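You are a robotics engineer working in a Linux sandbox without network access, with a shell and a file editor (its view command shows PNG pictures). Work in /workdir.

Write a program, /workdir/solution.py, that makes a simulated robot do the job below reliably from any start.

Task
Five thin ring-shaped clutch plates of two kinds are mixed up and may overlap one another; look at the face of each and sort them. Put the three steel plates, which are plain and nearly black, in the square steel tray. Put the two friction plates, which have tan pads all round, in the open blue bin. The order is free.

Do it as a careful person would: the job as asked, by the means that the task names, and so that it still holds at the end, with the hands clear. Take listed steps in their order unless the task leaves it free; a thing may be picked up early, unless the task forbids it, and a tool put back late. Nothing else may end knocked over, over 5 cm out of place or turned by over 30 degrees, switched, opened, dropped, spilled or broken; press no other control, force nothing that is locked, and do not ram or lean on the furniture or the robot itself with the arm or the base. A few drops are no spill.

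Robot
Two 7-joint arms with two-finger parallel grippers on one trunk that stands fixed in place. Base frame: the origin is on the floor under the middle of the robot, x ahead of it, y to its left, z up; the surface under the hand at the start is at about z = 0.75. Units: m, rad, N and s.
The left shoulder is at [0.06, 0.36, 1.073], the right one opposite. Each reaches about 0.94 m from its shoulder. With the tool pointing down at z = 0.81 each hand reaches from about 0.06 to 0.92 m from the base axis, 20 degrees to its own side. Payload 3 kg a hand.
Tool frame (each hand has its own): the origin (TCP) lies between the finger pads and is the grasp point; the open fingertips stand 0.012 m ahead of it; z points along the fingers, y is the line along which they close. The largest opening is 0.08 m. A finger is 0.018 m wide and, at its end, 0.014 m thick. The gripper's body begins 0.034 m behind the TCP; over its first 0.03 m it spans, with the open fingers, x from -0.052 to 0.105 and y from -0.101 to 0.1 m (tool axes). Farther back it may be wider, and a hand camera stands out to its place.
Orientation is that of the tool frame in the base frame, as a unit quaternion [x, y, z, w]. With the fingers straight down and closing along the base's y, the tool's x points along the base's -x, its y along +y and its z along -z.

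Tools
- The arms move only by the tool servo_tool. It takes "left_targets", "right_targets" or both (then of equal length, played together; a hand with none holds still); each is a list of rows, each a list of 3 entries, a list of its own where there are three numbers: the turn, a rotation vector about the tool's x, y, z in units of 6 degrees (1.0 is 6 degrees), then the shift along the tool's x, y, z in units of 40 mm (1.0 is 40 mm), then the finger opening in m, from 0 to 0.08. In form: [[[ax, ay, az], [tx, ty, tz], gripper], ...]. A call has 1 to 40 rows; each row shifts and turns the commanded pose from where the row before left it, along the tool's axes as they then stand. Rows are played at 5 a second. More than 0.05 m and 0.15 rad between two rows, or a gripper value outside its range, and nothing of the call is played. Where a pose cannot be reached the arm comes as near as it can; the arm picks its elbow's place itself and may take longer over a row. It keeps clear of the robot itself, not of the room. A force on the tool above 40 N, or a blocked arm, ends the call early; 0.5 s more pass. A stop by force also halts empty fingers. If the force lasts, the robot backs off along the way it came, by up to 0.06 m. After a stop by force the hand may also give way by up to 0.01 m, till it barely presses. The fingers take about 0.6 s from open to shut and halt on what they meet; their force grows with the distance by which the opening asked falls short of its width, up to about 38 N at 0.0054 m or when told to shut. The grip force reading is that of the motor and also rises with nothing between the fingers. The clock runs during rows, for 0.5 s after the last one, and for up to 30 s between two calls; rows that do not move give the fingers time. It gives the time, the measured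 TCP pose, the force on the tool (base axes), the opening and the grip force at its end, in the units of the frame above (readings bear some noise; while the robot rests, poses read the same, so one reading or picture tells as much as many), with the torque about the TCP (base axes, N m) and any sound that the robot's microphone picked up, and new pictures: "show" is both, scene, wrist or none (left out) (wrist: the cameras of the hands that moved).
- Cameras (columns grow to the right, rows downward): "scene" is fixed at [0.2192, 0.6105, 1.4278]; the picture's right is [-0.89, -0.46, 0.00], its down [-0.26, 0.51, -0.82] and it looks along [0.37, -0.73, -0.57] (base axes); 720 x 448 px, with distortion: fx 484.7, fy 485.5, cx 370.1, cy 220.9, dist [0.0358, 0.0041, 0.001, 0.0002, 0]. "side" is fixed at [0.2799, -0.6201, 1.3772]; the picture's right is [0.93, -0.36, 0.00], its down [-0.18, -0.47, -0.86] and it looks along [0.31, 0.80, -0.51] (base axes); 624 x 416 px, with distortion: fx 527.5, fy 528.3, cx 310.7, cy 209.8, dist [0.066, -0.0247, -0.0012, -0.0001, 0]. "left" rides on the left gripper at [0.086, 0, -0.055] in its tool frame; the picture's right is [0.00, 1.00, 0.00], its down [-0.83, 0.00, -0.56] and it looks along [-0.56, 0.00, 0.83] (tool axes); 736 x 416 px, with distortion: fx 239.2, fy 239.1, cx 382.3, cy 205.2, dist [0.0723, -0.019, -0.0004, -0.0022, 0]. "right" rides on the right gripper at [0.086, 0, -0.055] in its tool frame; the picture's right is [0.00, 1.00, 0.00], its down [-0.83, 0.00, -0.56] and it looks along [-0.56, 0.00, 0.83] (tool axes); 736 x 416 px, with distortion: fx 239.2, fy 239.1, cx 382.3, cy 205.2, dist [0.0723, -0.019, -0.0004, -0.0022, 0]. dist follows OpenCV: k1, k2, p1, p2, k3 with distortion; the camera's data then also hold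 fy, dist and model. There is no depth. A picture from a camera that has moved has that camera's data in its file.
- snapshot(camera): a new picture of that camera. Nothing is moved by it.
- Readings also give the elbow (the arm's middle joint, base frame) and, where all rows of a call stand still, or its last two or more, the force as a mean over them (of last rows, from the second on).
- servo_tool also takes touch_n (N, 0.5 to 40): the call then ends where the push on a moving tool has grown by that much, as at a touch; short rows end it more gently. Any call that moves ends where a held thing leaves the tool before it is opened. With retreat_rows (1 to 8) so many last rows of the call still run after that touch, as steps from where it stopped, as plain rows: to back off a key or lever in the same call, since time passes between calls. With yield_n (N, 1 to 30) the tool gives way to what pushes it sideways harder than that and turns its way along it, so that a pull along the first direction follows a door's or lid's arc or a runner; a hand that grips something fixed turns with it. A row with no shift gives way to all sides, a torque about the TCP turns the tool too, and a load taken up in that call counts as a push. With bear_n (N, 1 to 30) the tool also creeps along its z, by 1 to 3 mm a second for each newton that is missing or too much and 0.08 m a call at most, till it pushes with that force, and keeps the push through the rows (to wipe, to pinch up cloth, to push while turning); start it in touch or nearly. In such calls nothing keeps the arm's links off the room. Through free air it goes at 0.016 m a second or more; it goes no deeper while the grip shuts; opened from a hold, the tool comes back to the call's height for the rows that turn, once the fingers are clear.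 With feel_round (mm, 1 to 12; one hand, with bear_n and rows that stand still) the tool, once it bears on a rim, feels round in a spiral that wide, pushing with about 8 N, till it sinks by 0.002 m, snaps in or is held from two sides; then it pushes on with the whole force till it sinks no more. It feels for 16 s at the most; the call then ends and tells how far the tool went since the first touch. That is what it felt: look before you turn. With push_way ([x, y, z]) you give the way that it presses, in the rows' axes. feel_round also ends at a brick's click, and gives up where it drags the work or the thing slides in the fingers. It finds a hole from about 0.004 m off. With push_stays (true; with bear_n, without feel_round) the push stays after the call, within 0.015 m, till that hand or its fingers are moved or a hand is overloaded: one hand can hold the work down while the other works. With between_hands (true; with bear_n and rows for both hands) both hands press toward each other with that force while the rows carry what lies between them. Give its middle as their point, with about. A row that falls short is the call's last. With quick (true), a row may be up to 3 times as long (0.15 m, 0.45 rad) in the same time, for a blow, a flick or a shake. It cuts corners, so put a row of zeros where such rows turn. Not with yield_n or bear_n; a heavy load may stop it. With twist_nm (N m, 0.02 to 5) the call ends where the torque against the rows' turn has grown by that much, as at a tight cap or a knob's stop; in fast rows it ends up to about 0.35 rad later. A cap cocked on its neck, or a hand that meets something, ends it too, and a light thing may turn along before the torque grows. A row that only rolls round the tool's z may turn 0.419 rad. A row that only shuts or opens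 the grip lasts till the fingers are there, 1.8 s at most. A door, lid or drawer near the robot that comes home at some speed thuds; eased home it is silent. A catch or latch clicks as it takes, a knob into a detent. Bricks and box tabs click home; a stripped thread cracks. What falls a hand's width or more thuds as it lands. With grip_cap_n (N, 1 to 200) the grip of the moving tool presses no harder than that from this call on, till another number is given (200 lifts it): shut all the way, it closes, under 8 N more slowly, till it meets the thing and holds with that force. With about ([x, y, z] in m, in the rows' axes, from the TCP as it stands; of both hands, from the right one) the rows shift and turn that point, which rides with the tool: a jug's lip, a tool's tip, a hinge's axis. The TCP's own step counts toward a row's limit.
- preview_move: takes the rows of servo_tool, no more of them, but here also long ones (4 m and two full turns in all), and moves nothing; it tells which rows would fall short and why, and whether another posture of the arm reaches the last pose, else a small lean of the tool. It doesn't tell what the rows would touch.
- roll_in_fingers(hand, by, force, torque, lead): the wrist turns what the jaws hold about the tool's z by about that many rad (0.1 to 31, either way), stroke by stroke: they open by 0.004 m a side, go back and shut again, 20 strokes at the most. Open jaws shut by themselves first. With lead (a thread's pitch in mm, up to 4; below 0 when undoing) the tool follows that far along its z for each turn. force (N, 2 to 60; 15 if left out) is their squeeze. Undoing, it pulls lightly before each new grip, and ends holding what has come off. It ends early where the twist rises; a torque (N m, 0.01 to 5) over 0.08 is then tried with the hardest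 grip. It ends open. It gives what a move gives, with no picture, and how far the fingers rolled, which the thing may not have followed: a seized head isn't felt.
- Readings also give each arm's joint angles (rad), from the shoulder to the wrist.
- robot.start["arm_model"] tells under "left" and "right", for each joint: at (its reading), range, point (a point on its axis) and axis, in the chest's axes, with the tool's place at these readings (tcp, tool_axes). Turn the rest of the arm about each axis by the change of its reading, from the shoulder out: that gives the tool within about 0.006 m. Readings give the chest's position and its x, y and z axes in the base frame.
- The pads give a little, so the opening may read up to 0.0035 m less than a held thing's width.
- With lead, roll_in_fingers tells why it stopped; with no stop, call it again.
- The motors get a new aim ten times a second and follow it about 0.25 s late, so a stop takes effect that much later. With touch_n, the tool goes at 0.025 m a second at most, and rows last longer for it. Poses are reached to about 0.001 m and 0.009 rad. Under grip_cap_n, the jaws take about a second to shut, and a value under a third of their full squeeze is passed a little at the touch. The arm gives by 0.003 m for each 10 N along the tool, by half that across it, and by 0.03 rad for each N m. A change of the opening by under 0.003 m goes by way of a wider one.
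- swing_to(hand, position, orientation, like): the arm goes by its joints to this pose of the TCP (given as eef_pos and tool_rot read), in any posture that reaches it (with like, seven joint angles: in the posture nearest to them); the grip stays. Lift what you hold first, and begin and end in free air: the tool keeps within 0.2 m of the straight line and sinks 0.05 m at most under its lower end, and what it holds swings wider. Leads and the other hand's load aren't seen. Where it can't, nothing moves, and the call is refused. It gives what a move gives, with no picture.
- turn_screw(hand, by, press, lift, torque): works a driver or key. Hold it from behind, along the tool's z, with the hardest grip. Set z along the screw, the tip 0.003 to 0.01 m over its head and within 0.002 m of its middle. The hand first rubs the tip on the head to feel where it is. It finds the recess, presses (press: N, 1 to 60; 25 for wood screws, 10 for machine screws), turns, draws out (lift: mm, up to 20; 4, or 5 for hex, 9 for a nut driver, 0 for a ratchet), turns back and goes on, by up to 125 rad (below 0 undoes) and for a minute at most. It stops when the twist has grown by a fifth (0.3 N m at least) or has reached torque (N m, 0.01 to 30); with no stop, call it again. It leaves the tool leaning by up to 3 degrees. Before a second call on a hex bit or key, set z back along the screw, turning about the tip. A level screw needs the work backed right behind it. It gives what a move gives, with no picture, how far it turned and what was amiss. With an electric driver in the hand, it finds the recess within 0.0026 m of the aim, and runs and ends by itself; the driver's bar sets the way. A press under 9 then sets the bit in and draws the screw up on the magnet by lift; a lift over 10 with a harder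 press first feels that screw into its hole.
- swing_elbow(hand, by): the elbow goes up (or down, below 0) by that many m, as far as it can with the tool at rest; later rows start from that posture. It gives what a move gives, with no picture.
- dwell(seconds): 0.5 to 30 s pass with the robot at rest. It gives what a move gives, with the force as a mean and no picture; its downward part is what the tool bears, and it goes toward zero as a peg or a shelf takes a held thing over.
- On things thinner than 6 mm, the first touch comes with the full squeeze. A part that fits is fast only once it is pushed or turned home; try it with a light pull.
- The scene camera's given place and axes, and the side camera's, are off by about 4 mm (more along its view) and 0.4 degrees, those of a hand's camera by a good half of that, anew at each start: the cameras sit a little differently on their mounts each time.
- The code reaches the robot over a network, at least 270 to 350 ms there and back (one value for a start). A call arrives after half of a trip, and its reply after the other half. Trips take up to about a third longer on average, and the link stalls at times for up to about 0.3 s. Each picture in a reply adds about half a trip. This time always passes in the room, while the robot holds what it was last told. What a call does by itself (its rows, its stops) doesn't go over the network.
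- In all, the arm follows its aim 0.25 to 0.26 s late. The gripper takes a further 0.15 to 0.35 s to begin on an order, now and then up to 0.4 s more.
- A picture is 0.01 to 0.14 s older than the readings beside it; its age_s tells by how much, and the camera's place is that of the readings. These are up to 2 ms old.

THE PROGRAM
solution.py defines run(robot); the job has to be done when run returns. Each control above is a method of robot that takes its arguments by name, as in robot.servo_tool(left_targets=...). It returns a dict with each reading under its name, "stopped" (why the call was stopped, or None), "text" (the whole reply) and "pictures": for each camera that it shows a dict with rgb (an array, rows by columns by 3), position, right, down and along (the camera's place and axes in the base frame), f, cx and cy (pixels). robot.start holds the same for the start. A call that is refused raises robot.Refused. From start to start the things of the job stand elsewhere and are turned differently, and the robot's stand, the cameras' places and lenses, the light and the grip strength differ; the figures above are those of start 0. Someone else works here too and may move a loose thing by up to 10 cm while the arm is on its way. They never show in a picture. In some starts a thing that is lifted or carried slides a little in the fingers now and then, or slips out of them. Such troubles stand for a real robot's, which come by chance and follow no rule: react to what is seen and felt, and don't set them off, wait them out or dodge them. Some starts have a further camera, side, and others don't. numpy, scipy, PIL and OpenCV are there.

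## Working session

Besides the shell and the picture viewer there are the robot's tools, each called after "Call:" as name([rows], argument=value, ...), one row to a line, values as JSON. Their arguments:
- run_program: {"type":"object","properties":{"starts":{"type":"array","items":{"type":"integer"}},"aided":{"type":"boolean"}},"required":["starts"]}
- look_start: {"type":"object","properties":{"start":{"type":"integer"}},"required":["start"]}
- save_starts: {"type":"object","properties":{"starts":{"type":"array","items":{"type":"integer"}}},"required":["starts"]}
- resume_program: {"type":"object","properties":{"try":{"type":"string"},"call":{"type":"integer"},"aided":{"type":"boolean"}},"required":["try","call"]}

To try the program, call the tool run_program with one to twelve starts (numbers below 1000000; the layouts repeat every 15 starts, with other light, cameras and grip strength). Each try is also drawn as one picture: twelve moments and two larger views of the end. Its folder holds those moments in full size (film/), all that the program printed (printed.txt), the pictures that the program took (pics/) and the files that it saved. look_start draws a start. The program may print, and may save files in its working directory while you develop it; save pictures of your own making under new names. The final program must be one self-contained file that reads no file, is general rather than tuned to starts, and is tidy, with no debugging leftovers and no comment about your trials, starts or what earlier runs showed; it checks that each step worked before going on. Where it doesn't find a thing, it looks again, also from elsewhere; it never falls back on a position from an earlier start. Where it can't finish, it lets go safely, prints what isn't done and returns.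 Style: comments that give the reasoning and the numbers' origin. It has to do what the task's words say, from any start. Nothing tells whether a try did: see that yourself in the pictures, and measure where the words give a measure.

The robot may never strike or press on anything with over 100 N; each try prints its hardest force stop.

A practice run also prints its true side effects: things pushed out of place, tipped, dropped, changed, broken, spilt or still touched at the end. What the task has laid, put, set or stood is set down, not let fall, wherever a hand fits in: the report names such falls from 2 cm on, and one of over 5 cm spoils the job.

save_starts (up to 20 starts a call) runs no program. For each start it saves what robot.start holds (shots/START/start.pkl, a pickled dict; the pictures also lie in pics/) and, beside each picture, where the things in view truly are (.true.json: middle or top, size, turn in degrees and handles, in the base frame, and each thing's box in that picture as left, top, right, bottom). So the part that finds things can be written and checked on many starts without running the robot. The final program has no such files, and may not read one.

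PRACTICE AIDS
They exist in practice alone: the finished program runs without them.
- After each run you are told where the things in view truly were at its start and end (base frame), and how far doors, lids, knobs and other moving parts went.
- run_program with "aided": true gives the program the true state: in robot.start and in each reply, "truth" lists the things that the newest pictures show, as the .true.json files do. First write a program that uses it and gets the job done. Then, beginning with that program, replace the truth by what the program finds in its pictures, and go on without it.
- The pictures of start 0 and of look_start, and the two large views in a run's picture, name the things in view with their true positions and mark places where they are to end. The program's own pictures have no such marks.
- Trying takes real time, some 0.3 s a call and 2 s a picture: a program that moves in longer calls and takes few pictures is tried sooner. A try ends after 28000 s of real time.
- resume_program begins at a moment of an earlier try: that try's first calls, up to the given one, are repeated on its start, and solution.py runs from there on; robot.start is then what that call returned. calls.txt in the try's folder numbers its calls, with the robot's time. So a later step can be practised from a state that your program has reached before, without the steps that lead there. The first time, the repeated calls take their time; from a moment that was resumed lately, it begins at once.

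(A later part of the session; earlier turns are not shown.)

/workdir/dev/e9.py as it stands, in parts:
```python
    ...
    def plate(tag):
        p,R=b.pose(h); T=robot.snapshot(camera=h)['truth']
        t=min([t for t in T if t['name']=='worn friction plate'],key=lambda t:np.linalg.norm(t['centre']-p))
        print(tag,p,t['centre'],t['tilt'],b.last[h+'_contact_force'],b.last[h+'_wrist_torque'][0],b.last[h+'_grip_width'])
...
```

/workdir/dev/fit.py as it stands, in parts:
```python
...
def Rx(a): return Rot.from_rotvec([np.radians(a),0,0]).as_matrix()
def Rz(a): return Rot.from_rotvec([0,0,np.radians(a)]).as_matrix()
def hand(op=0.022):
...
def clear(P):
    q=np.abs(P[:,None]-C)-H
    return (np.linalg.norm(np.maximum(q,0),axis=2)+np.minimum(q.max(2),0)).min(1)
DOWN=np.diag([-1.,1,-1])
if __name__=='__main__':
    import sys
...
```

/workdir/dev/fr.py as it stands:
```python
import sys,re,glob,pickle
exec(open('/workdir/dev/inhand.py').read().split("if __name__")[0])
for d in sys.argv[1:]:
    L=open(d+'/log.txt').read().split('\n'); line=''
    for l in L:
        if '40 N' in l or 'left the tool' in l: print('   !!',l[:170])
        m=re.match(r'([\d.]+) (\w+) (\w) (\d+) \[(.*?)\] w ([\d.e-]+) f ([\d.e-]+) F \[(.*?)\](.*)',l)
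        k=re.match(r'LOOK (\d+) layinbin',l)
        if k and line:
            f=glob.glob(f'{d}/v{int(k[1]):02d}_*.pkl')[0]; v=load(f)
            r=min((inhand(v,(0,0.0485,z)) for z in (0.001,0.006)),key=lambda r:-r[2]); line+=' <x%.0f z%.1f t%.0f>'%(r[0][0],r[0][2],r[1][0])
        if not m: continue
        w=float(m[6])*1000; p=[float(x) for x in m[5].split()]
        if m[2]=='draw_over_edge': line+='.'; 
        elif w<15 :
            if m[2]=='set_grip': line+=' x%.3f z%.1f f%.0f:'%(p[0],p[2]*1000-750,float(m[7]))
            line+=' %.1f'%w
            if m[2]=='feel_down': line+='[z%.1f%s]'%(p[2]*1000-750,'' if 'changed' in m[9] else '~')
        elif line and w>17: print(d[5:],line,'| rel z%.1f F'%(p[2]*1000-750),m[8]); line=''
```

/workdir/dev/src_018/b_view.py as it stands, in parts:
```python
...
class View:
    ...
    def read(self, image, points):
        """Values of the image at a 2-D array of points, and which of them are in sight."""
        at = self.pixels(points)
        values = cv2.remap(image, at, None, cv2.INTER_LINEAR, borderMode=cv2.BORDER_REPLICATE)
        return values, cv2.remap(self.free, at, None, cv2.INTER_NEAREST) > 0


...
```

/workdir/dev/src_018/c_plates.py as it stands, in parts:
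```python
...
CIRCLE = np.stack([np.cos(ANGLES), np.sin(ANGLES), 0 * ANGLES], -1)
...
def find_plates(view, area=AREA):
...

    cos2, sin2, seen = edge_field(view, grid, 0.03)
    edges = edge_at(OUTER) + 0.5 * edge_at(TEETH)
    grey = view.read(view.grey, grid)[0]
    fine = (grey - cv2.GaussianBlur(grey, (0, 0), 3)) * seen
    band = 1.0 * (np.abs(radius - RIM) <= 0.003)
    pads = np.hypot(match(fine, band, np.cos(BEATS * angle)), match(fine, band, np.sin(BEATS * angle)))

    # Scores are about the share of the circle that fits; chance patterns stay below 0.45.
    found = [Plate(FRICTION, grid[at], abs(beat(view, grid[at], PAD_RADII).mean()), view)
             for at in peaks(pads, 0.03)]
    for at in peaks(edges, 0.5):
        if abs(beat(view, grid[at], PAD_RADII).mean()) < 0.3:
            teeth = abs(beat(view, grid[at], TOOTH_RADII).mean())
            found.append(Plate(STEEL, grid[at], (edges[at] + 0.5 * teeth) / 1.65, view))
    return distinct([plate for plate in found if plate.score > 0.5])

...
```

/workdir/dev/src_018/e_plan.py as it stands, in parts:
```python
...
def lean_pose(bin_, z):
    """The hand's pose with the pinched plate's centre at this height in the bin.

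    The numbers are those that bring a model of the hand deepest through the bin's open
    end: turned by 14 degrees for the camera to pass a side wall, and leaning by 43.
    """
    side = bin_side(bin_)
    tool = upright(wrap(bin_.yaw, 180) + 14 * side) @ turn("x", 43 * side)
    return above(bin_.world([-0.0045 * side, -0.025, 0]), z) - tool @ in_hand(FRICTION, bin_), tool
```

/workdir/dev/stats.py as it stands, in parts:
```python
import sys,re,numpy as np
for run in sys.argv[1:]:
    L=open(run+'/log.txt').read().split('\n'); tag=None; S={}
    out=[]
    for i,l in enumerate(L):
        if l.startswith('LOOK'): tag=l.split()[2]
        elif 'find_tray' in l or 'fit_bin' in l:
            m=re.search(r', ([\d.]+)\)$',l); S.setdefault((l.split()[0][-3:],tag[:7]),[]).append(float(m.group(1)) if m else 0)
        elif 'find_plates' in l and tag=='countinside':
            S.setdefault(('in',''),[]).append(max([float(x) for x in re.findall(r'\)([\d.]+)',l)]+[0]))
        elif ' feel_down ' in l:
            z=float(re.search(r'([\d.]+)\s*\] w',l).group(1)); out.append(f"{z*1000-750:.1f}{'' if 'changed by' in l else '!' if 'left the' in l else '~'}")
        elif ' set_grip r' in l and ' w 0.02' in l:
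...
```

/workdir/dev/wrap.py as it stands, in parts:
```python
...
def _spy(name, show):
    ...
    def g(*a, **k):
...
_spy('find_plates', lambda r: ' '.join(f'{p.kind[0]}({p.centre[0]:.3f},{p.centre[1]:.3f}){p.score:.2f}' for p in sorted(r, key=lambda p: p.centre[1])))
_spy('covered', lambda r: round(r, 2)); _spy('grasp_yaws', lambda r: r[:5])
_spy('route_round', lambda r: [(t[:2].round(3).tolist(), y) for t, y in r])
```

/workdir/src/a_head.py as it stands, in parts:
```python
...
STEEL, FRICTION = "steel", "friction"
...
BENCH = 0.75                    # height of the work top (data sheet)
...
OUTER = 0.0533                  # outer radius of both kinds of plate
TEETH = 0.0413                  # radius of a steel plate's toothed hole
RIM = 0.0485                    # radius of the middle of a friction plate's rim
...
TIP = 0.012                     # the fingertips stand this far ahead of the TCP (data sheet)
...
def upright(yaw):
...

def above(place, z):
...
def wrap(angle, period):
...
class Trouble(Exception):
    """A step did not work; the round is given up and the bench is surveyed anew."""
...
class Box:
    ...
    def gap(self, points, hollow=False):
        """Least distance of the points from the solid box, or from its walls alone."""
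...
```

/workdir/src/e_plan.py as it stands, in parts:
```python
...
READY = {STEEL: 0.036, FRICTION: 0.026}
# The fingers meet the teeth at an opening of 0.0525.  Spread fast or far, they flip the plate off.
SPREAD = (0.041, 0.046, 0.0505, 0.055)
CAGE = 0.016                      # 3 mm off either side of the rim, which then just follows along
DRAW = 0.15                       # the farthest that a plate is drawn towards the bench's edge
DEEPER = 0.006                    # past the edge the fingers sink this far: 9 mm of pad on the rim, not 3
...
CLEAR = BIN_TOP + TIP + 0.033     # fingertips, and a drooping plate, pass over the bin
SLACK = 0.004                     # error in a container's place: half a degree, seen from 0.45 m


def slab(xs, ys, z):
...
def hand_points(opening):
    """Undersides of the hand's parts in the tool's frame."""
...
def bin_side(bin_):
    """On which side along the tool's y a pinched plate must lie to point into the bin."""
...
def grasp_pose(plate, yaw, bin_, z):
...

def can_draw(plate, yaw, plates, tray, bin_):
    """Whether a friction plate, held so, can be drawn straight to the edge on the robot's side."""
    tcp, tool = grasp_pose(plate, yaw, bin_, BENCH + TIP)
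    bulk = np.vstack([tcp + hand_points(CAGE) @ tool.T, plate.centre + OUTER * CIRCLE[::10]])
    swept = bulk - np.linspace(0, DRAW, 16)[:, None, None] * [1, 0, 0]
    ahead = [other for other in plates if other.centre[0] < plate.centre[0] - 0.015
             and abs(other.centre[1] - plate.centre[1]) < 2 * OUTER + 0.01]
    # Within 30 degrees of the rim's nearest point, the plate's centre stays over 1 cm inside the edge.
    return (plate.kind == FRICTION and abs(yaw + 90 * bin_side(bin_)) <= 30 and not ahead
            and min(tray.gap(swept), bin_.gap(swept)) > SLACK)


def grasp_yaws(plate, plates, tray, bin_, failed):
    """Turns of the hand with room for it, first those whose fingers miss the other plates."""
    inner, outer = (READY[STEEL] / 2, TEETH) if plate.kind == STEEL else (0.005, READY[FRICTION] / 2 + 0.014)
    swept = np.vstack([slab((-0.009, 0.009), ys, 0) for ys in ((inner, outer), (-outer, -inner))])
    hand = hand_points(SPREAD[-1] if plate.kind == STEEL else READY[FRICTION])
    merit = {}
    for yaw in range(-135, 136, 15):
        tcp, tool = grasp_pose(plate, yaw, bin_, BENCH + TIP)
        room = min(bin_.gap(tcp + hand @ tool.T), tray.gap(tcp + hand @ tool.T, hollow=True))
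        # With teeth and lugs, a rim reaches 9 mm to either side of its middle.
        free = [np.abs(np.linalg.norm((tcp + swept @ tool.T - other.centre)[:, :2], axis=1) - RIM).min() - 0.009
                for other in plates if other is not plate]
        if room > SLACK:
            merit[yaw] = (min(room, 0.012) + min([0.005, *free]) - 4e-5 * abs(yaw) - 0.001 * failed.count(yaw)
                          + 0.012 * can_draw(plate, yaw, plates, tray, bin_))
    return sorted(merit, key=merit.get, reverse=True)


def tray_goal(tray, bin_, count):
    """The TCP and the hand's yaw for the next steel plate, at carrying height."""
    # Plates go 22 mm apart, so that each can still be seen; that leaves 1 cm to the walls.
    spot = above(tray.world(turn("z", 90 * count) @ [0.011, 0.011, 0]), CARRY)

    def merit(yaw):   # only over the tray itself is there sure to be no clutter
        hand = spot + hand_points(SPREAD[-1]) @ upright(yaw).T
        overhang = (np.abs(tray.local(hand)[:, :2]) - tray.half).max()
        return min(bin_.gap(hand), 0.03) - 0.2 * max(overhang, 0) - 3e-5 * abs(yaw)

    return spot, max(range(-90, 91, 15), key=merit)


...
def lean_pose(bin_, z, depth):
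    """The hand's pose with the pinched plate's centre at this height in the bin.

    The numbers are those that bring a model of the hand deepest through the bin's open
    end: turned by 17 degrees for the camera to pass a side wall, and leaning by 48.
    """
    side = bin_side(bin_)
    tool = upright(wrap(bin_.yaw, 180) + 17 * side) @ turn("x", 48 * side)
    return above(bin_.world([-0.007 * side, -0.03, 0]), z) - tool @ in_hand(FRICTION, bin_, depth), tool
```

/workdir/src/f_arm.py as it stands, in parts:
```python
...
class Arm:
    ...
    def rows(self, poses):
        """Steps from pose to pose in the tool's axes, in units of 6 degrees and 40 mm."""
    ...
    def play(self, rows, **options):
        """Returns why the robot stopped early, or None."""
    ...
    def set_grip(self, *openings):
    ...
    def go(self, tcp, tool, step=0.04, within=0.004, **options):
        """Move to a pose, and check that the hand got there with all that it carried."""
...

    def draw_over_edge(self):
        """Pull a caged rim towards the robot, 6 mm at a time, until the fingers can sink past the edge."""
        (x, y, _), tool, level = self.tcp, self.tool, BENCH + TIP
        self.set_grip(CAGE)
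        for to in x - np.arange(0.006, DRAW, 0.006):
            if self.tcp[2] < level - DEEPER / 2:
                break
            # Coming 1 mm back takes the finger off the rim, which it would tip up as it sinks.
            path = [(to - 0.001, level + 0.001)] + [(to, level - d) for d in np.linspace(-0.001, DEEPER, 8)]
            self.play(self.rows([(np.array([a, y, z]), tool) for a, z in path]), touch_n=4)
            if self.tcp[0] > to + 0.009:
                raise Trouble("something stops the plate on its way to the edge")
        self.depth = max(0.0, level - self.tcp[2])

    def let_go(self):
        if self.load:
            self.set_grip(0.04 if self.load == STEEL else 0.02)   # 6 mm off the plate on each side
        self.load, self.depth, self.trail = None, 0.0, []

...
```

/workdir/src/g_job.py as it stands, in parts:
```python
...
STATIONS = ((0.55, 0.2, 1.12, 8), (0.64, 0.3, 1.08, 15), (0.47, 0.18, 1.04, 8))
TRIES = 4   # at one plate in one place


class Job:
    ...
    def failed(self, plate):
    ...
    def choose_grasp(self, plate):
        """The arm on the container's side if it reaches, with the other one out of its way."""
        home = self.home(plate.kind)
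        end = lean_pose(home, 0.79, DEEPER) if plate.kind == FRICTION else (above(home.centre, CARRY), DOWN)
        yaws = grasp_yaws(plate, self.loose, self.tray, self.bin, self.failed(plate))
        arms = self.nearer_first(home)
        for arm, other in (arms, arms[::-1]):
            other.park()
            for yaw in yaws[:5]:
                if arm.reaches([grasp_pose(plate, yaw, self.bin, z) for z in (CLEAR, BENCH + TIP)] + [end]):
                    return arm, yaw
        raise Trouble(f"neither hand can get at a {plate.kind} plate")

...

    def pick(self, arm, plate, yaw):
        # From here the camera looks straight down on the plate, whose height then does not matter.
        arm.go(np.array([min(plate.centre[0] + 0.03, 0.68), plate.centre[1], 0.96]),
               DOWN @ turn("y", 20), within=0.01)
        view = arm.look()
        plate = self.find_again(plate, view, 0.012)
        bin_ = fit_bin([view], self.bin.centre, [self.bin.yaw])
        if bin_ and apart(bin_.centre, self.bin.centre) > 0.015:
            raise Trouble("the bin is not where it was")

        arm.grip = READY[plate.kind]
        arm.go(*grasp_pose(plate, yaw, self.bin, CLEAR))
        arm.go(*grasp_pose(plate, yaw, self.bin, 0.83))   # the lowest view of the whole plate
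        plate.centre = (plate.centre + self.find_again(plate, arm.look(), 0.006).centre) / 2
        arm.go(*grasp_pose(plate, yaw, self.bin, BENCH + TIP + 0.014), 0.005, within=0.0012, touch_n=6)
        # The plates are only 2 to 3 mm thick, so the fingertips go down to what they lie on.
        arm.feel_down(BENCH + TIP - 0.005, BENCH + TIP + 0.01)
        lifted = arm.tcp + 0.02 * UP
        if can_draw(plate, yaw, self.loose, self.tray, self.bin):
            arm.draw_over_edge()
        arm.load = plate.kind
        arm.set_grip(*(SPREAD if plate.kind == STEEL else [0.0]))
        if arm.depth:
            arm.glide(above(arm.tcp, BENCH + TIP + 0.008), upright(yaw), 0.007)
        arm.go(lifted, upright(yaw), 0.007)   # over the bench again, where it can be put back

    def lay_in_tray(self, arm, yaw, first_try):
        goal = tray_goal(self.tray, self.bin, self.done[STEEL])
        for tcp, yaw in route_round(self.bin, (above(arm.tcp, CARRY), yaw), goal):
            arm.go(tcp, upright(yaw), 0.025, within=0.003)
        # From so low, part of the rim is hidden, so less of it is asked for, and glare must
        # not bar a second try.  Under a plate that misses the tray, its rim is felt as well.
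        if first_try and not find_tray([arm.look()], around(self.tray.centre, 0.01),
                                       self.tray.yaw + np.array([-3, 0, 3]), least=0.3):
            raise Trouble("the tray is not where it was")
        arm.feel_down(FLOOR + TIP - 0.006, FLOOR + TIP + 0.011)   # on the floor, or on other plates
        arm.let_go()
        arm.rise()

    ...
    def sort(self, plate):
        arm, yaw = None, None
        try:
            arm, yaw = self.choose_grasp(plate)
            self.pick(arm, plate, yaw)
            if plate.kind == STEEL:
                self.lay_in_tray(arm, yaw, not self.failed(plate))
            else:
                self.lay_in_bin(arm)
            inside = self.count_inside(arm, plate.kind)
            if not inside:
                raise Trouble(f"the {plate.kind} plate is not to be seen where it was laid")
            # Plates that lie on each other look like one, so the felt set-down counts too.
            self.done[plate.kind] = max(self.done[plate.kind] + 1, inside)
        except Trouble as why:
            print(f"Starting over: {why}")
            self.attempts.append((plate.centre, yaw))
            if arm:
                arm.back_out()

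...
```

```bash
cd /workdir/dev && cat > fit4.py <<'E'
src=open('fit.py').read(); exec(src[:src.index('if __name__')])
HP=hand(0.02); a=np.linspace(0,2*np.pi,48,endpoint=False)
def ev(cx,cy,yaw,psi,zin):
    RP=(np.c_[0.054*np.cos(a),0.0485+0.054*np.sin(a),0*a])+[0,0,zin+0.003]; c=RP.mean(0)
    R=Rz(yaw)@DOWN@Rx(psi); z=0.0035-((RP-c)@R.T)[:,2].min(); t=np.array([cx/1000,cy/1000,z])-R@c
    P=HP@R.T+t; P=P[P[:,2]<0.15]
    ch=min(clear(P+[0,0,d]).min() for d in (0,0.01,0.02,0.035,0.05))
    down=next(d for d in np.arange(0,0.04,0.001) if clear(P-[0,0,d]).min()<0)
    return round(ch*1000,1),round(down*1000),round(clear(RP@R.T+t).min()*1000,1)
for cx in (-3,-4.5,-7):
  for yaw in (15,17,19):
    print(cx,yaw,[(psi,cy,ev(cx,cy,yaw,psi,0.003),ev(cx,cy,yaw,psi,0.009)[0]) for psi,cy in ((48,-30),(48,-38),(51,-30))])
E
python3 fit4.py | sed 's/np.float64//g'
```

```text
-3 15 [(48, -30, ((6.0), 7, (12.1)), (8.8)), (48, -38, ((6.0), 7, (12.1)), (8.8)), (51, -30, ((6.5), 8, (12.1)), (8.6))]
-3 17 [(48, -30, ((6.1), 7, (12.4)), (8.9)), (48, -38, ((6.1), 7, (12.4)), (8.9)), (51, -30, ((6.7), 8, (12.5)), (9.0))]
-3 19 [(48, -30, ((6.2), 7, (12.6)), (6.6)), (48, -38, ((6.2), 7, (12.6)), (6.6)), (51, -30, ((6.8), 8, (12.8)), (6.0))]
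-4.5 15 [(48, -30, ((6.6), 8, (10.6)), (10.2)), (48, -38, ((6.6), 8, (10.6)), (10.2)), (51, -30, ((6.9), 8, (10.6)), (8.6))]
-4.5 17 [(48, -30, ((6.6), 8, (10.9)), (8.8)), (48, -38, ((6.6), 8, (10.9)), (8.8)), (51, -30, ((7.0), 8, (11.0)), (8.3))]
-4.5 19 [(48, -30, ((6.6), 8, (11.1)), (5.1)), (48, -38, ((6.6), 8, (11.1)), (5.1)), (51, -30, ((6.1), 9, (11.3)), (4.5))]
-7 15 [(48, -30, ((7.2), 9, (8.1)), (10.1)), (48, -38, ((7.2), 9, (8.1)), (10.1)), (51, -30, ((7.5), 9, (8.1)), (8.6))]
-7 17 [(48, -30, ((7.4), 9, (8.4)), (6.3)), (48, -38, ((7.4), 9, (8.4)), (6.3)), (51, -30, ((7.2), 9, (8.5)), (5.8))]
-7 19 [(48, -30, ((4.1), 9, (8.6)), (2.6)), (48, -38, ((4.1), 9, (8.6)), (2.6)), (51, -30, ((3.6), 9, (8.8)), (2.0))]
```

```bash
cd /workdir && python3 - <<'E'
def sub(f,a,b):
    s=open(f).read(); assert s.count(a)==1,(f,a,s.count(a)); open(f,'w').write(s.replace(a,b))
e='/workdir/src/e_plan.py'; f='/workdir/src/f_arm.py'; g='/workdir/src/g_job.py'; c='/workdir/src/c_plates.py'
sub(e,'turned by 17 degrees','turned by 15 degrees'); sub(e,'17 * side','15 * side'); sub(e,'-0.007 * side','-0.0045 * side')
s=open(f).read(); i=s.index('    def draw_over_edge'); j=s.index('    def let_go')
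open(f,'w').write(s[:i]+'''    def draw_over_edge(self):
        """Pull a caged rim towards the robot, 6 mm at a time, until the fingers can sink past the edge."""
        (x, y, _), tool, level = self.tcp, self.tool, BENCH + TIP
        self.set_grip(CAGE)
        for goal in x - np.arange(0.006, DRAW, 0.006):
            if self.tcp[2] < level - DEEPER / 2:
                return
            heights = np.arange(self.tcp[2] + 0.001, level - DEEPER - 0.0005, -0.001)
            # Coming 1 mm back takes the finger off the rim, which it would tip up as it sinks.
            path = np.array([[goal - 0.001, y, heights[0]]] + [[goal, y, z] for z in heights])
            self.play(self.rows([(tcp, tool) for tcp in path]), touch_n=4)
            if self.tcp[0] > goal + 0.009:   # more than a step behind
                raise Trouble("something stops the plate on its way to the edge")

'''+s[j:])
s=open(e).read(); i=s.index('def can_draw'); j=s.index('def tray_goal')
open(e,'w').write(s[:i]+'''def can_draw(plate, yaw, plates, tray, bin_):
    """Whether a friction plate, held so, can be drawn straight to the edge on the robot's side."""
    # Held within 30 degrees of its nearest point, the plate keeps its centre over 1 cm inside the edge.
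    if plate.kind == STEEL or abs(yaw + 90 * bin_side(bin_)) > 30:
        return False
    tcp, tool = grasp_pose(plate, yaw, bin_, BENCH + TIP)
    bulk = np.vstack([tcp + hand_points(CAGE) @ tool.T, plate.centre + OUTER * CIRCLE[::10]])
    swept = bulk - np.linspace(0, DRAW, 16)[:, None, None] * [1, 0, 0]
    # A plate that lies nearer to the edge could be pushed off it.
    in_the_way = any(other.centre[0] < plate.centre[0] - 0.015
                     and abs(other.centre[1] - plate.centre[1]) < 2 * OUTER + 0.01 for other in plates)
    return not in_the_way and min(tray.gap(swept), bin_.gap(swept)) > SLACK


def grasps(plate, plates, tray, bin_, failed):
    """Pairs of the hand's yaw and whether to draw the plate to the edge, the best first.

    Best are those with room for the hand, a deep grip, and fingers that miss the other plates.
    """
    inner, outer = (READY[STEEL] / 2, TEETH) if plate.kind == STEEL else (0.005, READY[FRICTION] / 2 + 0.014)
    swept = np.vstack([slab((-0.009, 0.009), ys, 0) for ys in ((inner, outer), (-outer, -inner))])
    hand = hand_points(SPREAD[-1] if plate.kind == STEEL else READY[FRICTION])
    merit = {}
    for yaw in range(-135, 136, 15):
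        tcp, tool = grasp_pose(plate, yaw, bin_, BENCH + TIP)
        room = min(bin_.gap(tcp + hand @ tool.T), tray.gap(tcp + hand @ tool.T, hollow=True))
        # With teeth and lugs, a rim reaches 9 mm to either side of its middle.
        free = [np.abs(np.linalg.norm((tcp + swept @ tool.T - other.centre)[:, :2], axis=1) - RIM).min() - 0.009
                for other in plates if other is not plate]
        draw = len(failed) < TRIES / 2 and can_draw(plate, yaw, plates, tray, bin_)
        if room > SLACK:
            merit[yaw, draw] = (min(room, 0.012) + 0.014 * draw + min([0.005, *free])
                                - 4e-5 * abs(yaw) - 0.001 * failed.count(yaw))
    return sorted(merit, key=merit.get, reverse=True)


'''+s[j:])
sub(e,'''seen from 0.45 m
''','''seen from 0.45 m
TRIES = 4                         # at one plate in one place
''')
sub(g,'''TRIES = 4   # at one plate in one place
''','')
sub(g,'''        yaws = grasp_yaws(plate, self.loose, self.tray, self.bin, self.failed(plate))
''','''        options = grasps(plate, self.loose, self.tray, self.bin, self.failed(plate))
''')
sub(g,'''            for yaw in yaws[:5]:''','''            for yaw, draw in options[:5]:''')
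sub(g,'''                    return arm, yaw
''','''                    return arm, yaw, draw
''')
sub(g,'def pick(self, arm, plate, yaw):','def pick(self, arm, plate, yaw, draw):')
sub(g,'''            arm, yaw = self.choose_grasp(plate)
            self.pick(arm, plate, yaw)''','''            arm, yaw, draw = self.choose_grasp(plate)
            self.pick(arm, plate, yaw, draw)''')
s=open(g).read(); i=s.index('        lifted = arm.tcp'); j=s.index('    def lay_in_tray')
open(g,'w').write(s[:i]+'''        lifted = above(arm.tcp, BENCH + TIP + 0.02)
        if draw:
            arm.draw_over_edge()
        arm.load, arm.depth = plate.kind, max(0.0, BENCH + TIP - arm.tcp[2])
        arm.set_grip(*(SPREAD if plate.kind == STEEL else [0.0]))
        if draw:   # straight up first; should the plate have to be put back, then not at the edge
            arm.go(above(arm.tcp, lifted[2]), upright(yaw), 0.007)
            arm.trail.clear()
        arm.go(lifted, upright(yaw), 0.007)

'''+s[j:])
sub(c,"# Scores are about the share of the circle that fits; chance patterns stay below 0.45.","# Scores are about the share of the circle that fits, and at least half of it has to.")
sub(e,"# The fingers meet the teeth at an opening of 0.0525.  Spread fast or far, they flip the plate off.","# The fingers' backs meet the teeth at an opening of 0.0525.  They are spread slowly and only\n# a little farther, since a hard push on so thin an edge would flip the plate off them.")
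sub('/workdir/dev/wrap.py',"_spy('grasp_yaws'","_spy('grasps'")
E
dev/build.sh dev
```

```text
917 solution.py
```

Call:
run_program(starts=[41,42,43,44,45,46,47,48,49,50,51,52])

```text
start 41: the program ran to its end; ended at 330 s after 148 calls; force stops 0; side effects: none; picture: runs/021_start41/film.png
truly, at the start (base frame, m): steel clutch plate middle [0.499, -0.16, 0.754], turned -90.0 degrees; steel soaking tray middle [0.715, 0.1, 0.77], turned -169.0 degrees; worn friction plate middle [0.499, -0.11, 0.754], turned -90.0 degrees; parts bin middle [0.665, -0.181, 0.812], turned 0.0 degrees; steel clutch plate middle [0.499, -0.06, 0.754], turned -90.0 degrees; worn friction plate middle [0.499, -0.01, 0.753], turned -90.0 degrees; steel clutch plate middle [0.499, 0.04, 0.751], turned -90.0 degrees; wire brush middle [0.515, -0.47, 0.77], turned 88.0 degrees; low round stool middle [0.816, 0.353, 0.833], turned -90.0 degrees; blue plastic scraper middle [0.624, -0.444, 0.761], turned 85.0 degrees
truly, at the end (base frame, m): steel clutch plate middle [0.725, 0.111, 0.755], turned -120.0 degrees; steel soaking tray middle [0.715, 0.099, 0.77], turned -169.0 degrees; worn friction plate middle [0.658, -0.215, 0.755], turned -10.0 degrees; parts bin middle [0.665, -0.181, 0.812], turned 0.0 degrees; steel clutch plate middle [0.702, 0.11, 0.757], turned -30.0 degrees; worn friction plate middle [0.665, -0.232, 0.758], turned -11.0 degrees; steel clutch plate middle [0.708, 0.087, 0.759], turned -135.0 degrees; wire brush middle [0.515, -0.47, 0.77], turned 88.0 degrees; low round stool middle [0.816, 0.353, 0.833], turned -90.0 degrees
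The steel plates are in the tray.
The friction plates are in the bin.

start 42: the program ran to its end; ended at 315 s after 149 calls; force stops 0; side effects: none; picture: runs/021_start42/film.png
truly, at the start (base frame, m): steel clutch plate middle [0.549, -0.11, 0.754], turned -90.0 degrees; steel soaking tray middle [0.723, 0.154, 0.77], turned 174.0 degrees; worn friction plate middle [0.549, -0.06, 0.754], turned -90.0 degrees; parts bin middle [0.715, -0.131, 0.812], turned 0.0 degrees; steel clutch plate middle [0.549, -0.01, 0.754], turned -90.0 degrees; worn friction plate middle [0.549, 0.04, 0.753], turned -90.0 degrees; steel clutch plate middle [0.549, 0.09, 0.751], turned -90.0 degrees; wire brush middle [0.565, -0.42, 0.77], turned 88.0 degrees; blue plastic scraper middle [0.674, -0.394, 0.761], turned 85.0 degrees; low round stool middle [0.866, 0.403, 0.833], turned -90.0 degrees
truly, at the end (base frame, m): steel clutch plate middle [0.712, 0.163, 0.755], turned -45.0 degrees; steel soaking tray middle [0.723, 0.153, 0.77], turned 174.0 degrees; worn friction plate middle [0.708, -0.171, 0.755], turned -9.0 degrees; parts bin middle [0.715, -0.131, 0.812], turned 0.0 degrees; steel clutch plate middle [0.708, 0.14, 0.757], turned -150.0 degrees; worn friction plate middle [0.711, -0.173, 0.758], turned -9.0 degrees; steel clutch plate middle [0.731, 0.138, 0.759], turned -136.0 degrees; wire brush middle [0.565, -0.42, 0.77], turned 88.0 degrees; blue plastic scraper middle [0.674, -0.394, 0.761], turned 85.0 degrees
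The steel plates are in the tray.
The friction plates are in the bin.

start 43: the program ran to its end; ended at 323 s after 145 calls; force stops 0; side effects: worn friction plate was let fall 4 cm into its place; picture: runs/021_start43/film.png
truly, at the start (base frame, m): steel clutch plate middle [0.549, -0.11, 0.754], turned -90.0 degrees; steel soaking tray middle [0.744, 0.183, 0.77], turned -168.0 degrees; worn friction plate middle [0.549, -0.06, 0.754], turned -90.0 degrees; parts bin middle [0.715, -0.131, 0.812], turned 0.0 degrees; steel clutch plate middle [0.549, -0.01, 0.754], turned -90.0 degrees; worn friction plate middle [0.549, 0.04, 0.753], turned -90.0 degrees; steel clutch plate middle [0.549, 0.09, 0.751], turned -90.0 degrees; low round stool middle [0.866, 0.403, 0.833], turned -90.0 degrees
truly, at the end (base frame, m): steel clutch plate middle [0.754, 0.193, 0.755], turned -121.0 degrees; steel soaking tray middle [0.744, 0.182, 0.77], turned -168.0 degrees; worn friction plate middle [0.706, -0.16, 0.755], turned -10.0 degrees; parts bin middle [0.715, -0.131, 0.812], turned 0.0 degrees; steel clutch plate middle [0.732, 0.192, 0.757], turned -30.0 degrees; worn friction plate middle [0.71, -0.177, 0.758], turned -11.0 degrees; steel clutch plate middle [0.735, 0.169, 0.759], turned -123.0 degrees; wire brush middle [0.565, -0.42, 0.77], turned 88.0 degrees; blue plastic scraper middle [0.674, -0.394, 0.761], turned 85.0 degrees
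The steel plates are in the tray.
The friction plates are in the bin.

start 44: the program ran to its end; ended at 327 s after 148 calls; force stops 0; side effects: none; picture: runs/021_start44/film.png
truly, at the start (base frame, m): steel clutch plate middle [0.599, -0.06, 0.754], turned -90.0 degrees; steel soaking tray middle [0.763, 0.241, 0.77], turned 0.0 degrees; worn friction plate middle [0.599, -0.01, 0.754], turned -90.0 degrees; parts bin middle [0.765, -0.081, 0.812], turned 0.0 degrees; steel clutch plate middle [0.599, 0.04, 0.754], turned -90.0 degrees; worn friction plate middle [0.599, 0.09, 0.753], turned -90.0 degrees; steel clutch plate middle [0.599, 0.14, 0.751], turned -90.0 degrees; wire brush middle [0.615, -0.37, 0.77], turned 88.0 degrees; low round stool middle [0.916, 0.453, 0.833], turned -90.0 degrees; blue plastic scraper middle [0.724, -0.344, 0.761], turned 85.0 degrees
truly, at the end (base frame, m): steel clutch plate middle [0.778, 0.255, 0.755], turned -45.0 degrees; steel soaking tray middle [0.765, 0.239, 0.77], turned 0.0 degrees; worn friction plate middle [0.758, -0.121, 0.755], turned -17.0 degrees; parts bin middle [0.765, -0.081, 0.812], turned 0.0 degrees; steel clutch plate middle [0.754, 0.25, 0.757], turned -136.0 degrees; worn friction plate middle [0.76, -0.111, 0.758], turned -8.0 degrees; steel clutch plate middle [0.755, 0.225, 0.759], turned -136.0 degrees; wire brush middle [0.615, -0.37, 0.77], turned 88.0 degrees; blue plastic scraper middle [0.724, -0.344, 0.761], turned 85.0 degrees
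The steel plates are in the tray.
The friction plates are in the bin.

start 45: the program ran to its end; ended at 318 s after 148 calls; force stops 0; side effects: none; picture: runs/021_start45/film.png
truly, at the start (base frame, m): steel clutch plate middle [0.499, -0.06, 0.754], turned -90.0 degrees; steel soaking tray middle [0.662, 0.175, 0.77], turned -7.0 degrees; worn friction plate middle [0.499, -0.01, 0.754], turned -90.0 degrees; parts bin middle [0.665, -0.081, 0.812], turned 0.0 degrees; steel clutch plate middle [0.499, 0.04, 0.754], turned -90.0 degrees; worn friction plate middle [0.499, 0.09, 0.753], turned -90.0 degrees; steel clutch plate middle [0.499, 0.14, 0.751], turned -90.0 degrees; wire brush middle [0.515, -0.37, 0.77], turned 88.0 degrees; low round stool middle [0.816, 0.453, 0.833], turned -90.0 degrees; blue plastic scraper middle [0.624, -0.344, 0.761], turned 85.0 degrees
truly, at the end (base frame, m): steel clutch plate middle [0.652, 0.189, 0.755], turned -45.0 degrees; steel soaking tray middle [0.662, 0.175, 0.77], turned -7.0 degrees; worn friction plate middle [0.657, -0.116, 0.755], turned -9.0 degrees; parts bin middle [0.665, -0.081, 0.812], turned 0.0 degrees; steel clutch plate middle [0.65, 0.169, 0.757], turned -149.0 degrees; worn friction plate middle [0.664, -0.132, 0.758], turned -11.0 degrees; steel clutch plate middle [0.669, 0.164, 0.759], turned -136.0 degrees; wire brush middle [0.515, -0.37, 0.77], turned 88.0 degrees; blue plastic scraper middle [0.624, -0.344, 0.761], turned 85.0 degrees
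The steel plates are in the tray.
The friction plates are in the bin.

start 46: the program ran to its end; ended at 318 s after 148 calls; force stops 0; side effects: none; picture: runs/021_start46/film.png
truly, at the start (base frame, m): steel clutch plate middle [0.499, -0.16, 0.754], turned -90.0 degrees; steel soaking tray middle [0.687, 0.078, 0.77], turned -180.0 degrees; worn friction plate middle [0.499, -0.11, 0.754], turned -90.0 degrees; parts bin middle [0.665, -0.181, 0.812], turned 0.0 degrees; steel clutch plate middle [0.499, -0.06, 0.754], turned -90.0 degrees; worn friction plate middle [0.499, -0.01, 0.753], turned -90.0 degrees; steel clutch plate middle [0.499, 0.04, 0.751], turned -90.0 degrees; wire brush middle [0.515, -0.47, 0.77], turned 88.0 degrees; low round stool middle [0.815, 0.353, 0.833], turned -90.0 degrees; blue plastic scraper middle [0.624, -0.444, 0.761], turned 85.0 degrees; small nut middle [0.854, 0.193, 0.752], turned -80.0 degrees
truly, at the end (base frame, m): steel clutch plate middle [0.698, 0.087, 0.755], turned -45.0 degrees; steel soaking tray middle [0.686, 0.079, 0.77], turned -180.0 degrees; worn friction plate middle [0.66, -0.224, 0.755], turned -8.0 degrees; parts bin middle [0.665, -0.181, 0.812], turned 0.0 degrees; steel clutch plate middle [0.675, 0.087, 0.757], turned -134.0 degrees; worn friction plate middle [0.661, -0.216, 0.758], turned -7.0 degrees; steel clutch plate middle [0.672, 0.065, 0.759], turned -135.0 degrees; low round stool middle [0.815, 0.353, 0.833], turned -90.0 degrees; wire brush middle [0.515, -0.47, 0.77], turned 88.0 degrees
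The steel plates are in the tray.
The friction plates are in the bin.

start 47: the program ran to its end; ended at 321 s after 145 calls; force stops 0; side effects: none; picture: runs/021_start47/film.png
truly, at the start (base frame, m): steel clutch plate middle [0.499, -0.11, 0.754], turned -90.0 degrees; steel soaking tray middle [0.72, 0.167, 0.77], turned -97.0 degrees; worn friction plate middle [0.499, -0.06, 0.754], turned -90.0 degrees; parts bin middle [0.665, -0.131, 0.812], turned 0.0 degrees; steel clutch plate middle [0.499, -0.01, 0.754], turned -90.0 degrees; worn friction plate middle [0.499, 0.04, 0.753], turned -90.0 degrees; steel clutch plate middle [0.499, 0.09, 0.751], turned -90.0 degrees; wire brush middle [0.515, -0.42, 0.77], turned 88.0 degrees; blue plastic scraper middle [0.624, -0.394, 0.761], turned 85.0 degrees
truly, at the end (base frame, m): steel clutch plate middle [0.713, 0.183, 0.755], turned -44.0 degrees; steel soaking tray middle [0.719, 0.168, 0.77], turned -97.0 degrees; worn friction plate middle [0.662, -0.163, 0.755], turned -8.0 degrees; parts bin middle [0.665, -0.131, 0.812], turned 0.0 degrees; steel clutch plate middle [0.708, 0.161, 0.757], turned -150.0 degrees; worn friction plate middle [0.666, -0.181, 0.758], turned -8.0 degrees; steel clutch plate middle [0.728, 0.159, 0.759], turned -63.0 degrees; wire brush middle [0.515, -0.42, 0.77], turned 88.0 degrees; blue plastic scraper middle [0.624, -0.394, 0.761], turned 85.0 degrees; low round stool middle [0.816, 0.403, 0.833], turned -90.0 degrees
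The steel plates are in the tray.
The friction plates are in the bin.

start 48: the program ran to its end; ended at 325 s after 143 calls; force stops 0; side effects: none; picture: runs/021_start48/film.png
truly, at the start (base frame, m): steel clutch plate middle [0.549, -0.06, 0.754], turned -90.0 degrees; steel soaking tray middle [0.618, 0.316, 0.77], turned 140.0 degrees; worn friction plate middle [0.549, -0.01, 0.754], turned -90.0 degrees; parts bin middle [0.715, -0.081, 0.812], turned 0.0 degrees; steel clutch plate middle [0.549, 0.04, 0.754], turned -90.0 degrees; worn friction plate middle [0.549, 0.09, 0.753], turned -90.0 degrees; steel clutch plate middle [0.549, 0.14, 0.751], turned -90.0 degrees; wire brush middle [0.565, -0.37, 0.77], turned 88.0 degrees; blue plastic scraper middle [0.674, -0.344, 0.761], turned 85.0 degrees
truly, at the end (base frame, m): steel clutch plate middle [0.614, 0.332, 0.755], turned -75.0 degrees; steel soaking tray middle [0.618, 0.316, 0.77], turned 140.0 degrees; worn friction plate middle [0.709, -0.12, 0.755], turned -8.0 degrees; parts bin middle [0.715, -0.081, 0.812], turned 0.0 degrees; steel clutch plate middle [0.601, 0.316, 0.757], turned -63.0 degrees; worn friction plate middle [0.709, -0.115, 0.758], turned -7.0 degrees; steel clutch plate middle [0.62, 0.3, 0.759], turned -106.0 degrees; wire brush middle [0.565, -0.37, 0.77], turned 88.0 degrees; blue plastic scraper middle [0.674, -0.344, 0.761], turned 85.0 degrees
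The steel plates are in the tray.
The friction plates are in the bin.

start 49: the program ran to its end; ended at 320 s after 144 calls; force stops 0; side effects: none; picture: runs/021_start49/film.png
truly, at the start (base frame, m): steel clutch plate middle [0.499, -0.06, 0.754], turned -90.0 degrees; steel soaking tray middle [0.716, 0.198, 0.77], turned 19.0 degrees; worn friction plate middle [0.499, -0.01, 0.754], turned -90.0 degrees; parts bin middle [0.665, -0.081, 0.812], turned 0.0 degrees; steel clutch plate middle [0.499, 0.04, 0.754], turned -90.0 degrees; worn friction plate middle [0.499, 0.09, 0.753], turned -90.0 degrees; steel clutch plate middle [0.499, 0.14, 0.751], turned -90.0 degrees; low round stool middle [0.816, 0.453, 0.833], turned -90.0 degrees; wire brush middle [0.515, -0.37, 0.77], turned 88.0 degrees
truly, at the end (base frame, m): steel clutch plate middle [0.725, 0.211, 0.755], turned -31.0 degrees; steel soaking tray middle [0.716, 0.198, 0.77], turned 19.0 degrees; worn friction plate middle [0.656, -0.115, 0.755], turned -10.0 degrees; parts bin middle [0.665, -0.081, 0.812], turned 0.0 degrees; steel clutch plate middle [0.704, 0.209, 0.757], turned -120.0 degrees; worn friction plate middle [0.669, -0.139, 0.758], turned -18.0 degrees; steel clutch plate middle [0.709, 0.188, 0.759], turned -120.0 degrees; wire brush middle [0.515, -0.37, 0.77], turned 88.0 degrees; blue plastic scraper middle [0.624, -0.344, 0.761], turned 85.0 degrees
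The steel plates are in the tray.
The friction plates are in the bin.

start 50: the program ran to its end; ended at 329 s after 146 calls; force stops 0; side effects: none; picture: runs/021_start50/film.png
truly, at the start (base frame, m): steel clutch plate middle [0.499, -0.06, 0.754], turned -90.0 degrees; steel soaking tray middle [0.574, 0.3, 0.77], turned 14.0 degrees; worn friction plate middle [0.499, -0.01, 0.754], turned -90.0 degrees; parts bin middle [0.665, -0.081, 0.812], turned 0.0 degrees; steel clutch plate middle [0.499, 0.04, 0.754], turned -90.0 degrees; worn friction plate middle [0.499, 0.09, 0.753], turned -90.0 degrees; steel clutch plate middle [0.499, 0.14, 0.751], turned -90.0 degrees; low round stool middle [0.816, 0.453, 0.833], turned -90.0 degrees
truly, at the end (base frame, m): steel clutch plate middle [0.578, 0.304, 0.755], turned -139.0 degrees; steel soaking tray middle [0.574, 0.3, 0.77], turned 14.0 degrees; worn friction plate middle [0.658, -0.121, 0.755], turned -9.0 degrees; parts bin middle [0.665, -0.081, 0.812], turned 0.0 degrees; steel clutch plate middle [0.559, 0.308, 0.757], turned -121.0 degrees; worn friction plate middle [0.655, -0.107, 0.758], turned -8.0 degrees; steel clutch plate middle [0.568, 0.284, 0.759], turned -150.0 degrees; wire brush middle [0.515, -0.37, 0.77], turned 88.0 degrees; blue plastic scraper middle [0.624, -0.344, 0.761], turned 85.0 degrees
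The steel plates are in the tray.
The friction plates are in the bin.

start 51: the program ran to its end; ended at 323 s after 144 calls; force stops 0; side effects: none; picture: runs/021_start51/film.png
truly, at the start (base frame, m): steel clutch plate middle [0.599, -0.06, 0.754], turned -90.0 degrees; steel soaking tray middle [0.761, 0.223, 0.77], turned 96.0 degrees; worn friction plate middle [0.599, -0.01, 0.754], turned -90.0 degrees; parts bin middle [0.765, -0.081, 0.812], turned 0.0 degrees; steel clutch plate middle [0.599, 0.04, 0.754], turned -90.0 degrees; worn friction plate middle [0.599, 0.09, 0.753], turned -90.0 degrees; steel clutch plate middle [0.599, 0.14, 0.751], turned -90.0 degrees; wire brush middle [0.615, -0.37, 0.77], turned 88.0 degrees; blue plastic scraper middle [0.724, -0.344, 0.761], turned 85.0 degrees
truly, at the end (base frame, m): steel clutch plate middle [0.771, 0.237, 0.755], turned -46.0 degrees; steel soaking tray middle [0.761, 0.223, 0.77], turned 96.0 degrees; worn friction plate middle [0.758, -0.121, 0.755], turned -9.0 degrees; parts bin middle [0.765, -0.081, 0.812], turned 0.0 degrees; steel clutch plate middle [0.746, 0.237, 0.757], turned -30.0 degrees; worn friction plate middle [0.76, -0.115, 0.758], turned -8.0 degrees; steel clutch plate middle [0.752, 0.214, 0.759], turned -135.0 degrees; wire brush middle [0.615, -0.37, 0.77], turned 88.0 degrees; blue plastic scraper middle [0.724, -0.344, 0.761], turned 85.0 degrees
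The steel plates are in the tray.
The friction plates are in the bin.

start 52: the program ran to its end; ended at 393 s after 173 calls; force stops 0; side effects: none; picture: runs/021_start52/film.png
truly, at the start (base frame, m): steel clutch plate middle [0.549, -0.16, 0.754], turned -90.0 degrees; steel soaking tray middle [0.768, 0.093, 0.77], turned -102.0 degrees; worn friction plate middle [0.549, -0.11, 0.754], turned -90.0 degrees; parts bin middle [0.715, -0.181, 0.812], turned 0.0 degrees; steel clutch plate middle [0.549, -0.06, 0.754], turned -90.0 degrees; worn friction plate middle [0.549, -0.01, 0.753], turned -90.0 degrees; steel clutch plate middle [0.549, 0.04, 0.751], turned -90.0 degrees; wire brush middle [0.565, -0.47, 0.77], turned 88.0 degrees
truly, at the end (base frame, m): steel clutch plate middle [0.76, 0.107, 0.755], turned -60.0 degrees; steel soaking tray middle [0.768, 0.093, 0.77], turned -102.0 degrees; worn friction plate middle [0.712, -0.219, 0.755], turned -9.0 degrees; parts bin middle [0.715, -0.181, 0.812], turned 0.0 degrees; steel clutch plate middle [0.755, 0.088, 0.757], turned -133.0 degrees; worn friction plate middle [0.712, -0.212, 0.758], turned -7.0 degrees; steel clutch plate middle [0.776, 0.082, 0.759], turned -62.0 degrees; wire brush middle [0.565, -0.47, 0.77], turned 88.0 degrees
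Starting over: the bin is not where it was
The steel plates are in the tray.
The friction plates are in the bin.
```

```bash
cd /workdir && python3 dev/fr.py runs/021_* ; python3 dev/stats.py runs/021_* | grep start; grep -n "fit_bin" runs/021_start52/log.txt
```

```text
021_start41 .... x0.435 z6.2 f36: 10.2 10.2 10.2 10.2 10.2 <x5 z1.2 t-2> 10.2 10.2 10.2[z82.1] 10.2 | rel z79.9 F -0.8, -0.5, -0.2
021_start41 .... x0.435 z5.7 f36: 10.1 10.1 10.1 10.1 10.1 <x2 z1.9 t-1> 10.1 10.1 10.1[z82.4] 10.1 | rel z79.9 F 0.1, 1.1, -0.2
021_start42 .... x0.481 z6.9 f30: 10.1 10.1 10.1 10.1 10.0 <x3 z0.3 t1> 10.0 10.0 10.0 10.0[z81.5] 10.0 | rel z79.0 F 0.2, 0.7, 0.2
021_start42 .... x0.483 z5.8 f30: 10.0 10.0 10.0 10.0 10.0 <x3 z2.6 t-1> 10.0 10.0 10.0[z85.0] 10.0 | rel z82.0 F 0.4, 0.2, -0.6
021_start43 .... x0.485 z5.7 f23: 10.4 10.4 10.4 10.4 10.4 <x3 z-0.4 t3> 10.4 10.4 10.4[z78.8~] 10.3 | rel z76.7 F -0.2, -0.2, 1.3
021_start43 .... x0.484 z5.8 f23: 10.3 10.3 10.3 10.3 10.2 <x3 z0.4 t3> 10.2 10.2 10.2[z78.7] 10.2 | rel z77.2 F -0.4, -0.3, 0.1
021_start44 .... x0.531 z6.6 f42: 9.6 9.6 9.6 9.6 9.6 <x4 z2.8 t-2> 9.6 9.6 9.6 9.6[z81.4] 9.6 | rel z78.7 F 0.1, 0.1, -0.5
021_start44 .... x0.535 z6.1 f42: 10.1 10.1 10.1 10.1 10.1 <x2 z2.5 t-1> 10.1 10.1 10.1 10.1[z85.9] 10.1 | rel z83.2 F 0.2, 0.3, 0.1
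021_start45 .... x0.434 z7.3 f36: 10.2 10.2 10.2 10.2 10.2 <x5 z2.1 t-1> 10.2 10.2 10.2[z82.4] 10.2 | rel z79.9 F 0.1, 0.1, -0.3
021_start45 .... x0.431 z6.7 f36: 10.0 10.0 10.0 10.0 10.0 <x1 z3.3 t-1> 10.0 10.0 10.0 10.0[z82.7] 10.0 | rel z80.7 F 0.0, -0.3, 0.8
021_start46 .... x0.434 z7.0 f30: 10.1 10.1 10.1 10.1 10.1 <x3 z1.9 t1> 10.1 10.1 10.1[z84.4] 10.1 | rel z82.3 F -0.1, -0.2, -0.7
021_start46 .... x0.433 z5.9 f30: 10.2 10.2 10.2 10.2 10.2 <x-0 z1.5 t-1> 10.2 10.2 10.2[z85.1] 10.2 | rel z82.5 F 0.1, 0.3, 0.4
021_start47 .... x0.433 z6.4 f29: 10.3 10.3 10.3 10.3 10.3 <x-2 z1.6 t-1> 10.3 10.3 10.3[z82.4] 10.3 | rel z80.4 F -0.3, -0.3, -0.4
021_start47 .... x0.433 z6.1 f29: 10.3 10.3 10.3 10.3 10.3 <x1 z2.0 t-1> 10.3 10.3 10.3[z82.5] 10.3 | rel z80.3 F 0.0, 0.4, 0.1
021_start48 .... x0.484 z5.4 f31: 10.5 10.5 10.5 10.5 10.5 <x2 z1.9 t-1> 10.5 10.5 10.5[z82.2] 10.5 | rel z79.6 F 0.1, -0.6, -0.1
021_start48 .... x0.483 z6.3 f32: 10.3 10.3 10.3 10.3 10.3 <x2 z2.9 t-1> 10.3 10.3 10.3[z85.9] 10.3 | rel z83.8 F -0.9, 0.2, 0.1
021_start49 .... x0.434 z7.1 f41: 10.0 10.0 10.0 10.0 10.0 <x8 z1.5 t-2> 10.0 10.0 10.0[z82.7] 10.0 | rel z79.9 F 0.2, 0.2, 0.3
021_start49 .... x0.432 z6.1 f41: 10.1 10.1 10.1 10.1 10.1 <x0 z2.1 t-2> 10.1 10.1 10.1[z82.9] 10.1 | rel z80.3 F 0.2, 0.3, -0.1
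021_start50 .... x0.434 z6.1 f38: 10.0 10.0 10.0 10.0 10.0 <x3 z1.3 t-2> 10.0 10.0 10.0[z81.2] 10.0 | rel z78.5 F 0.5, -0.2, 0.2
021_start50 .... x0.434 z5.9 f38: 10.2 10.2 10.2 10.2 10.1 <x3 z4.2 t-0> 10.1 10.1 10.1[z86.9] 10.1 | rel z84.2 F 0.1, -0.4, -0.6
021_start51 .... x0.534 z5.4 f38: 10.3 10.3 10.3 10.3 10.3 <x5 z0.1 t-1> 10.3 10.2 10.2[z81.6] 10.2 | rel z78.6 F -0.3, 0.9, -0.1
021_start51 .... x0.534 z5.9 f38: 10.1 10.1 10.1 10.1 10.1 <x1 z1.6 t-2> 10.1 10.1 10.1[z85.3] 10.1 | rel z82.6 F -1.0, 0.5, 0.4
021_start52 .... x0.485 z6.0 f35: 10.0 10.0 10.0 10.0 10.0 <x3 z1.9 t-2> 10.0 10.0 10.0[z81.3] 10.0 | rel z79.1 F -0.2, 0.2, 0.2
021_start52  x0.550 z12.5 f35: 10.6 10.6 10.6 10.6 <x0 z8.2 t-1> 10.6 10.6 10.6 10.6 | rel z19.7 F -0.1, -0.4, 0.2
021_start52 ..... x0.482 z6.2 f35: 10.3 10.3 10.3 10.3 10.3 <x1 z2.7 t-1> 10.3 10.3 10.3[z85.6] 10.3 | rel z83.5 F 0.2, -0.5, -0.5
start41 ray/survey:0.78 bin/survey:0.91 bin/pick:0.90 ray/layintr:0.52 in/:0.72 bin/layinbi:0.78
start42 ray/survey:0.71 bin/survey:0.94 bin/pick:0.89 ray/layintr:0.43 in/:0.61 bin/layinbi:0.76
start43 ray/survey:0.78 bin/survey:0.95 bin/pick:0.94 ray/layintr:0.63 in/:0.71 bin/layinbi:0.75
start44 ray/survey:0.66 bin/survey:0.89 bin/pick:0.66 ray/layintr:0.53 in/:0.73 bin/layinbi:0.77
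start45 ray/survey:0.76 bin/survey:0.88 bin/pick:0.88 ray/layintr:0.53 in/:0.60 bin/layinbi:0.75
start46 ray/survey:0.80 bin/survey:0.91 bin/pick:0.91 ray/layintr:0.56 in/:0.70 bin/layinbi:0.77
start47 ray/survey:0.69 bin/survey:0.91 bin/pick:0.90 ray/layintr:0.50 in/:0.70 bin/layinbi:0.78
start48 ray/survey:0.91 bin/survey:0.92 bin/pick:0.91 ray/layintr:0.45 in/:0.66 bin/layinbi:0.73
start49 ray/survey:0.80 bin/survey:0.92 bin/pick:0.93 ray/layintr:0.64 in/:0.65 bin/layinbi:0.78
start50 ray/survey:0.90 bin/survey:0.88 bin/pick:0.90 ray/layintr:0.57 in/:0.58 bin/layinbi:0.72
start51 ray/survey:0.67 bin/survey:0.96 bin/pick:0.88 ray/layintr:0.50 in/:0.66 bin/layinbi:0.79
start52 ray/survey:0.67 bin/survey:0.93 bin/pick:0.91 ray/layintr:0.55 in/:0.70 bin/layinbi:0.63
8:   fit_bin (array([ 0.7161, -0.1813]), 359.1, 0.96)
19:   fit_bin (array([ 0.7164, -0.1822]), 360.8, 0.99)
47:   fit_bin (array([ 0.7162, -0.1806]), -1.1, 0.95)
57:   fit_bin (array([ 0.7185, -0.1806]), -0.4, 0.95)
76:   fit_bin (array([ 0.7169, -0.1804]), 0.4, 0.79)
93:   fit_bin (array([ 0.7167, -0.1808]), 358.8, 0.94)
102:   fit_bin (array([ 0.7174, -0.1794]), 359.5, 0.92)
115:   fit_bin (None, None, 0.63)
129:   fit_bin (array([ 0.7169, -0.1816]), 359.1, 0.94)
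138:   fit_bin (array([ 0.7152, -0.1804]), 360.0, 0.95)
167:   fit_bin (array([ 0.7166, -0.1809]), -1.0, 0.94)
175:   fit_bin (array([ 0.717 , -0.1793]), -0.9, 0.91)
195:   fit_bin (array([ 0.7172, -0.1803]), 0.2, 0.77)
212:   fit_bin (array([ 0.7163, -0.1809]), 359.1, 0.93)
219:   fit_bin (array([ 0.714 , -0.1816]), 359.9, 0.92)
248:   fit_bin (array([ 0.717 , -0.1814]), 358.9, 0.93)
```

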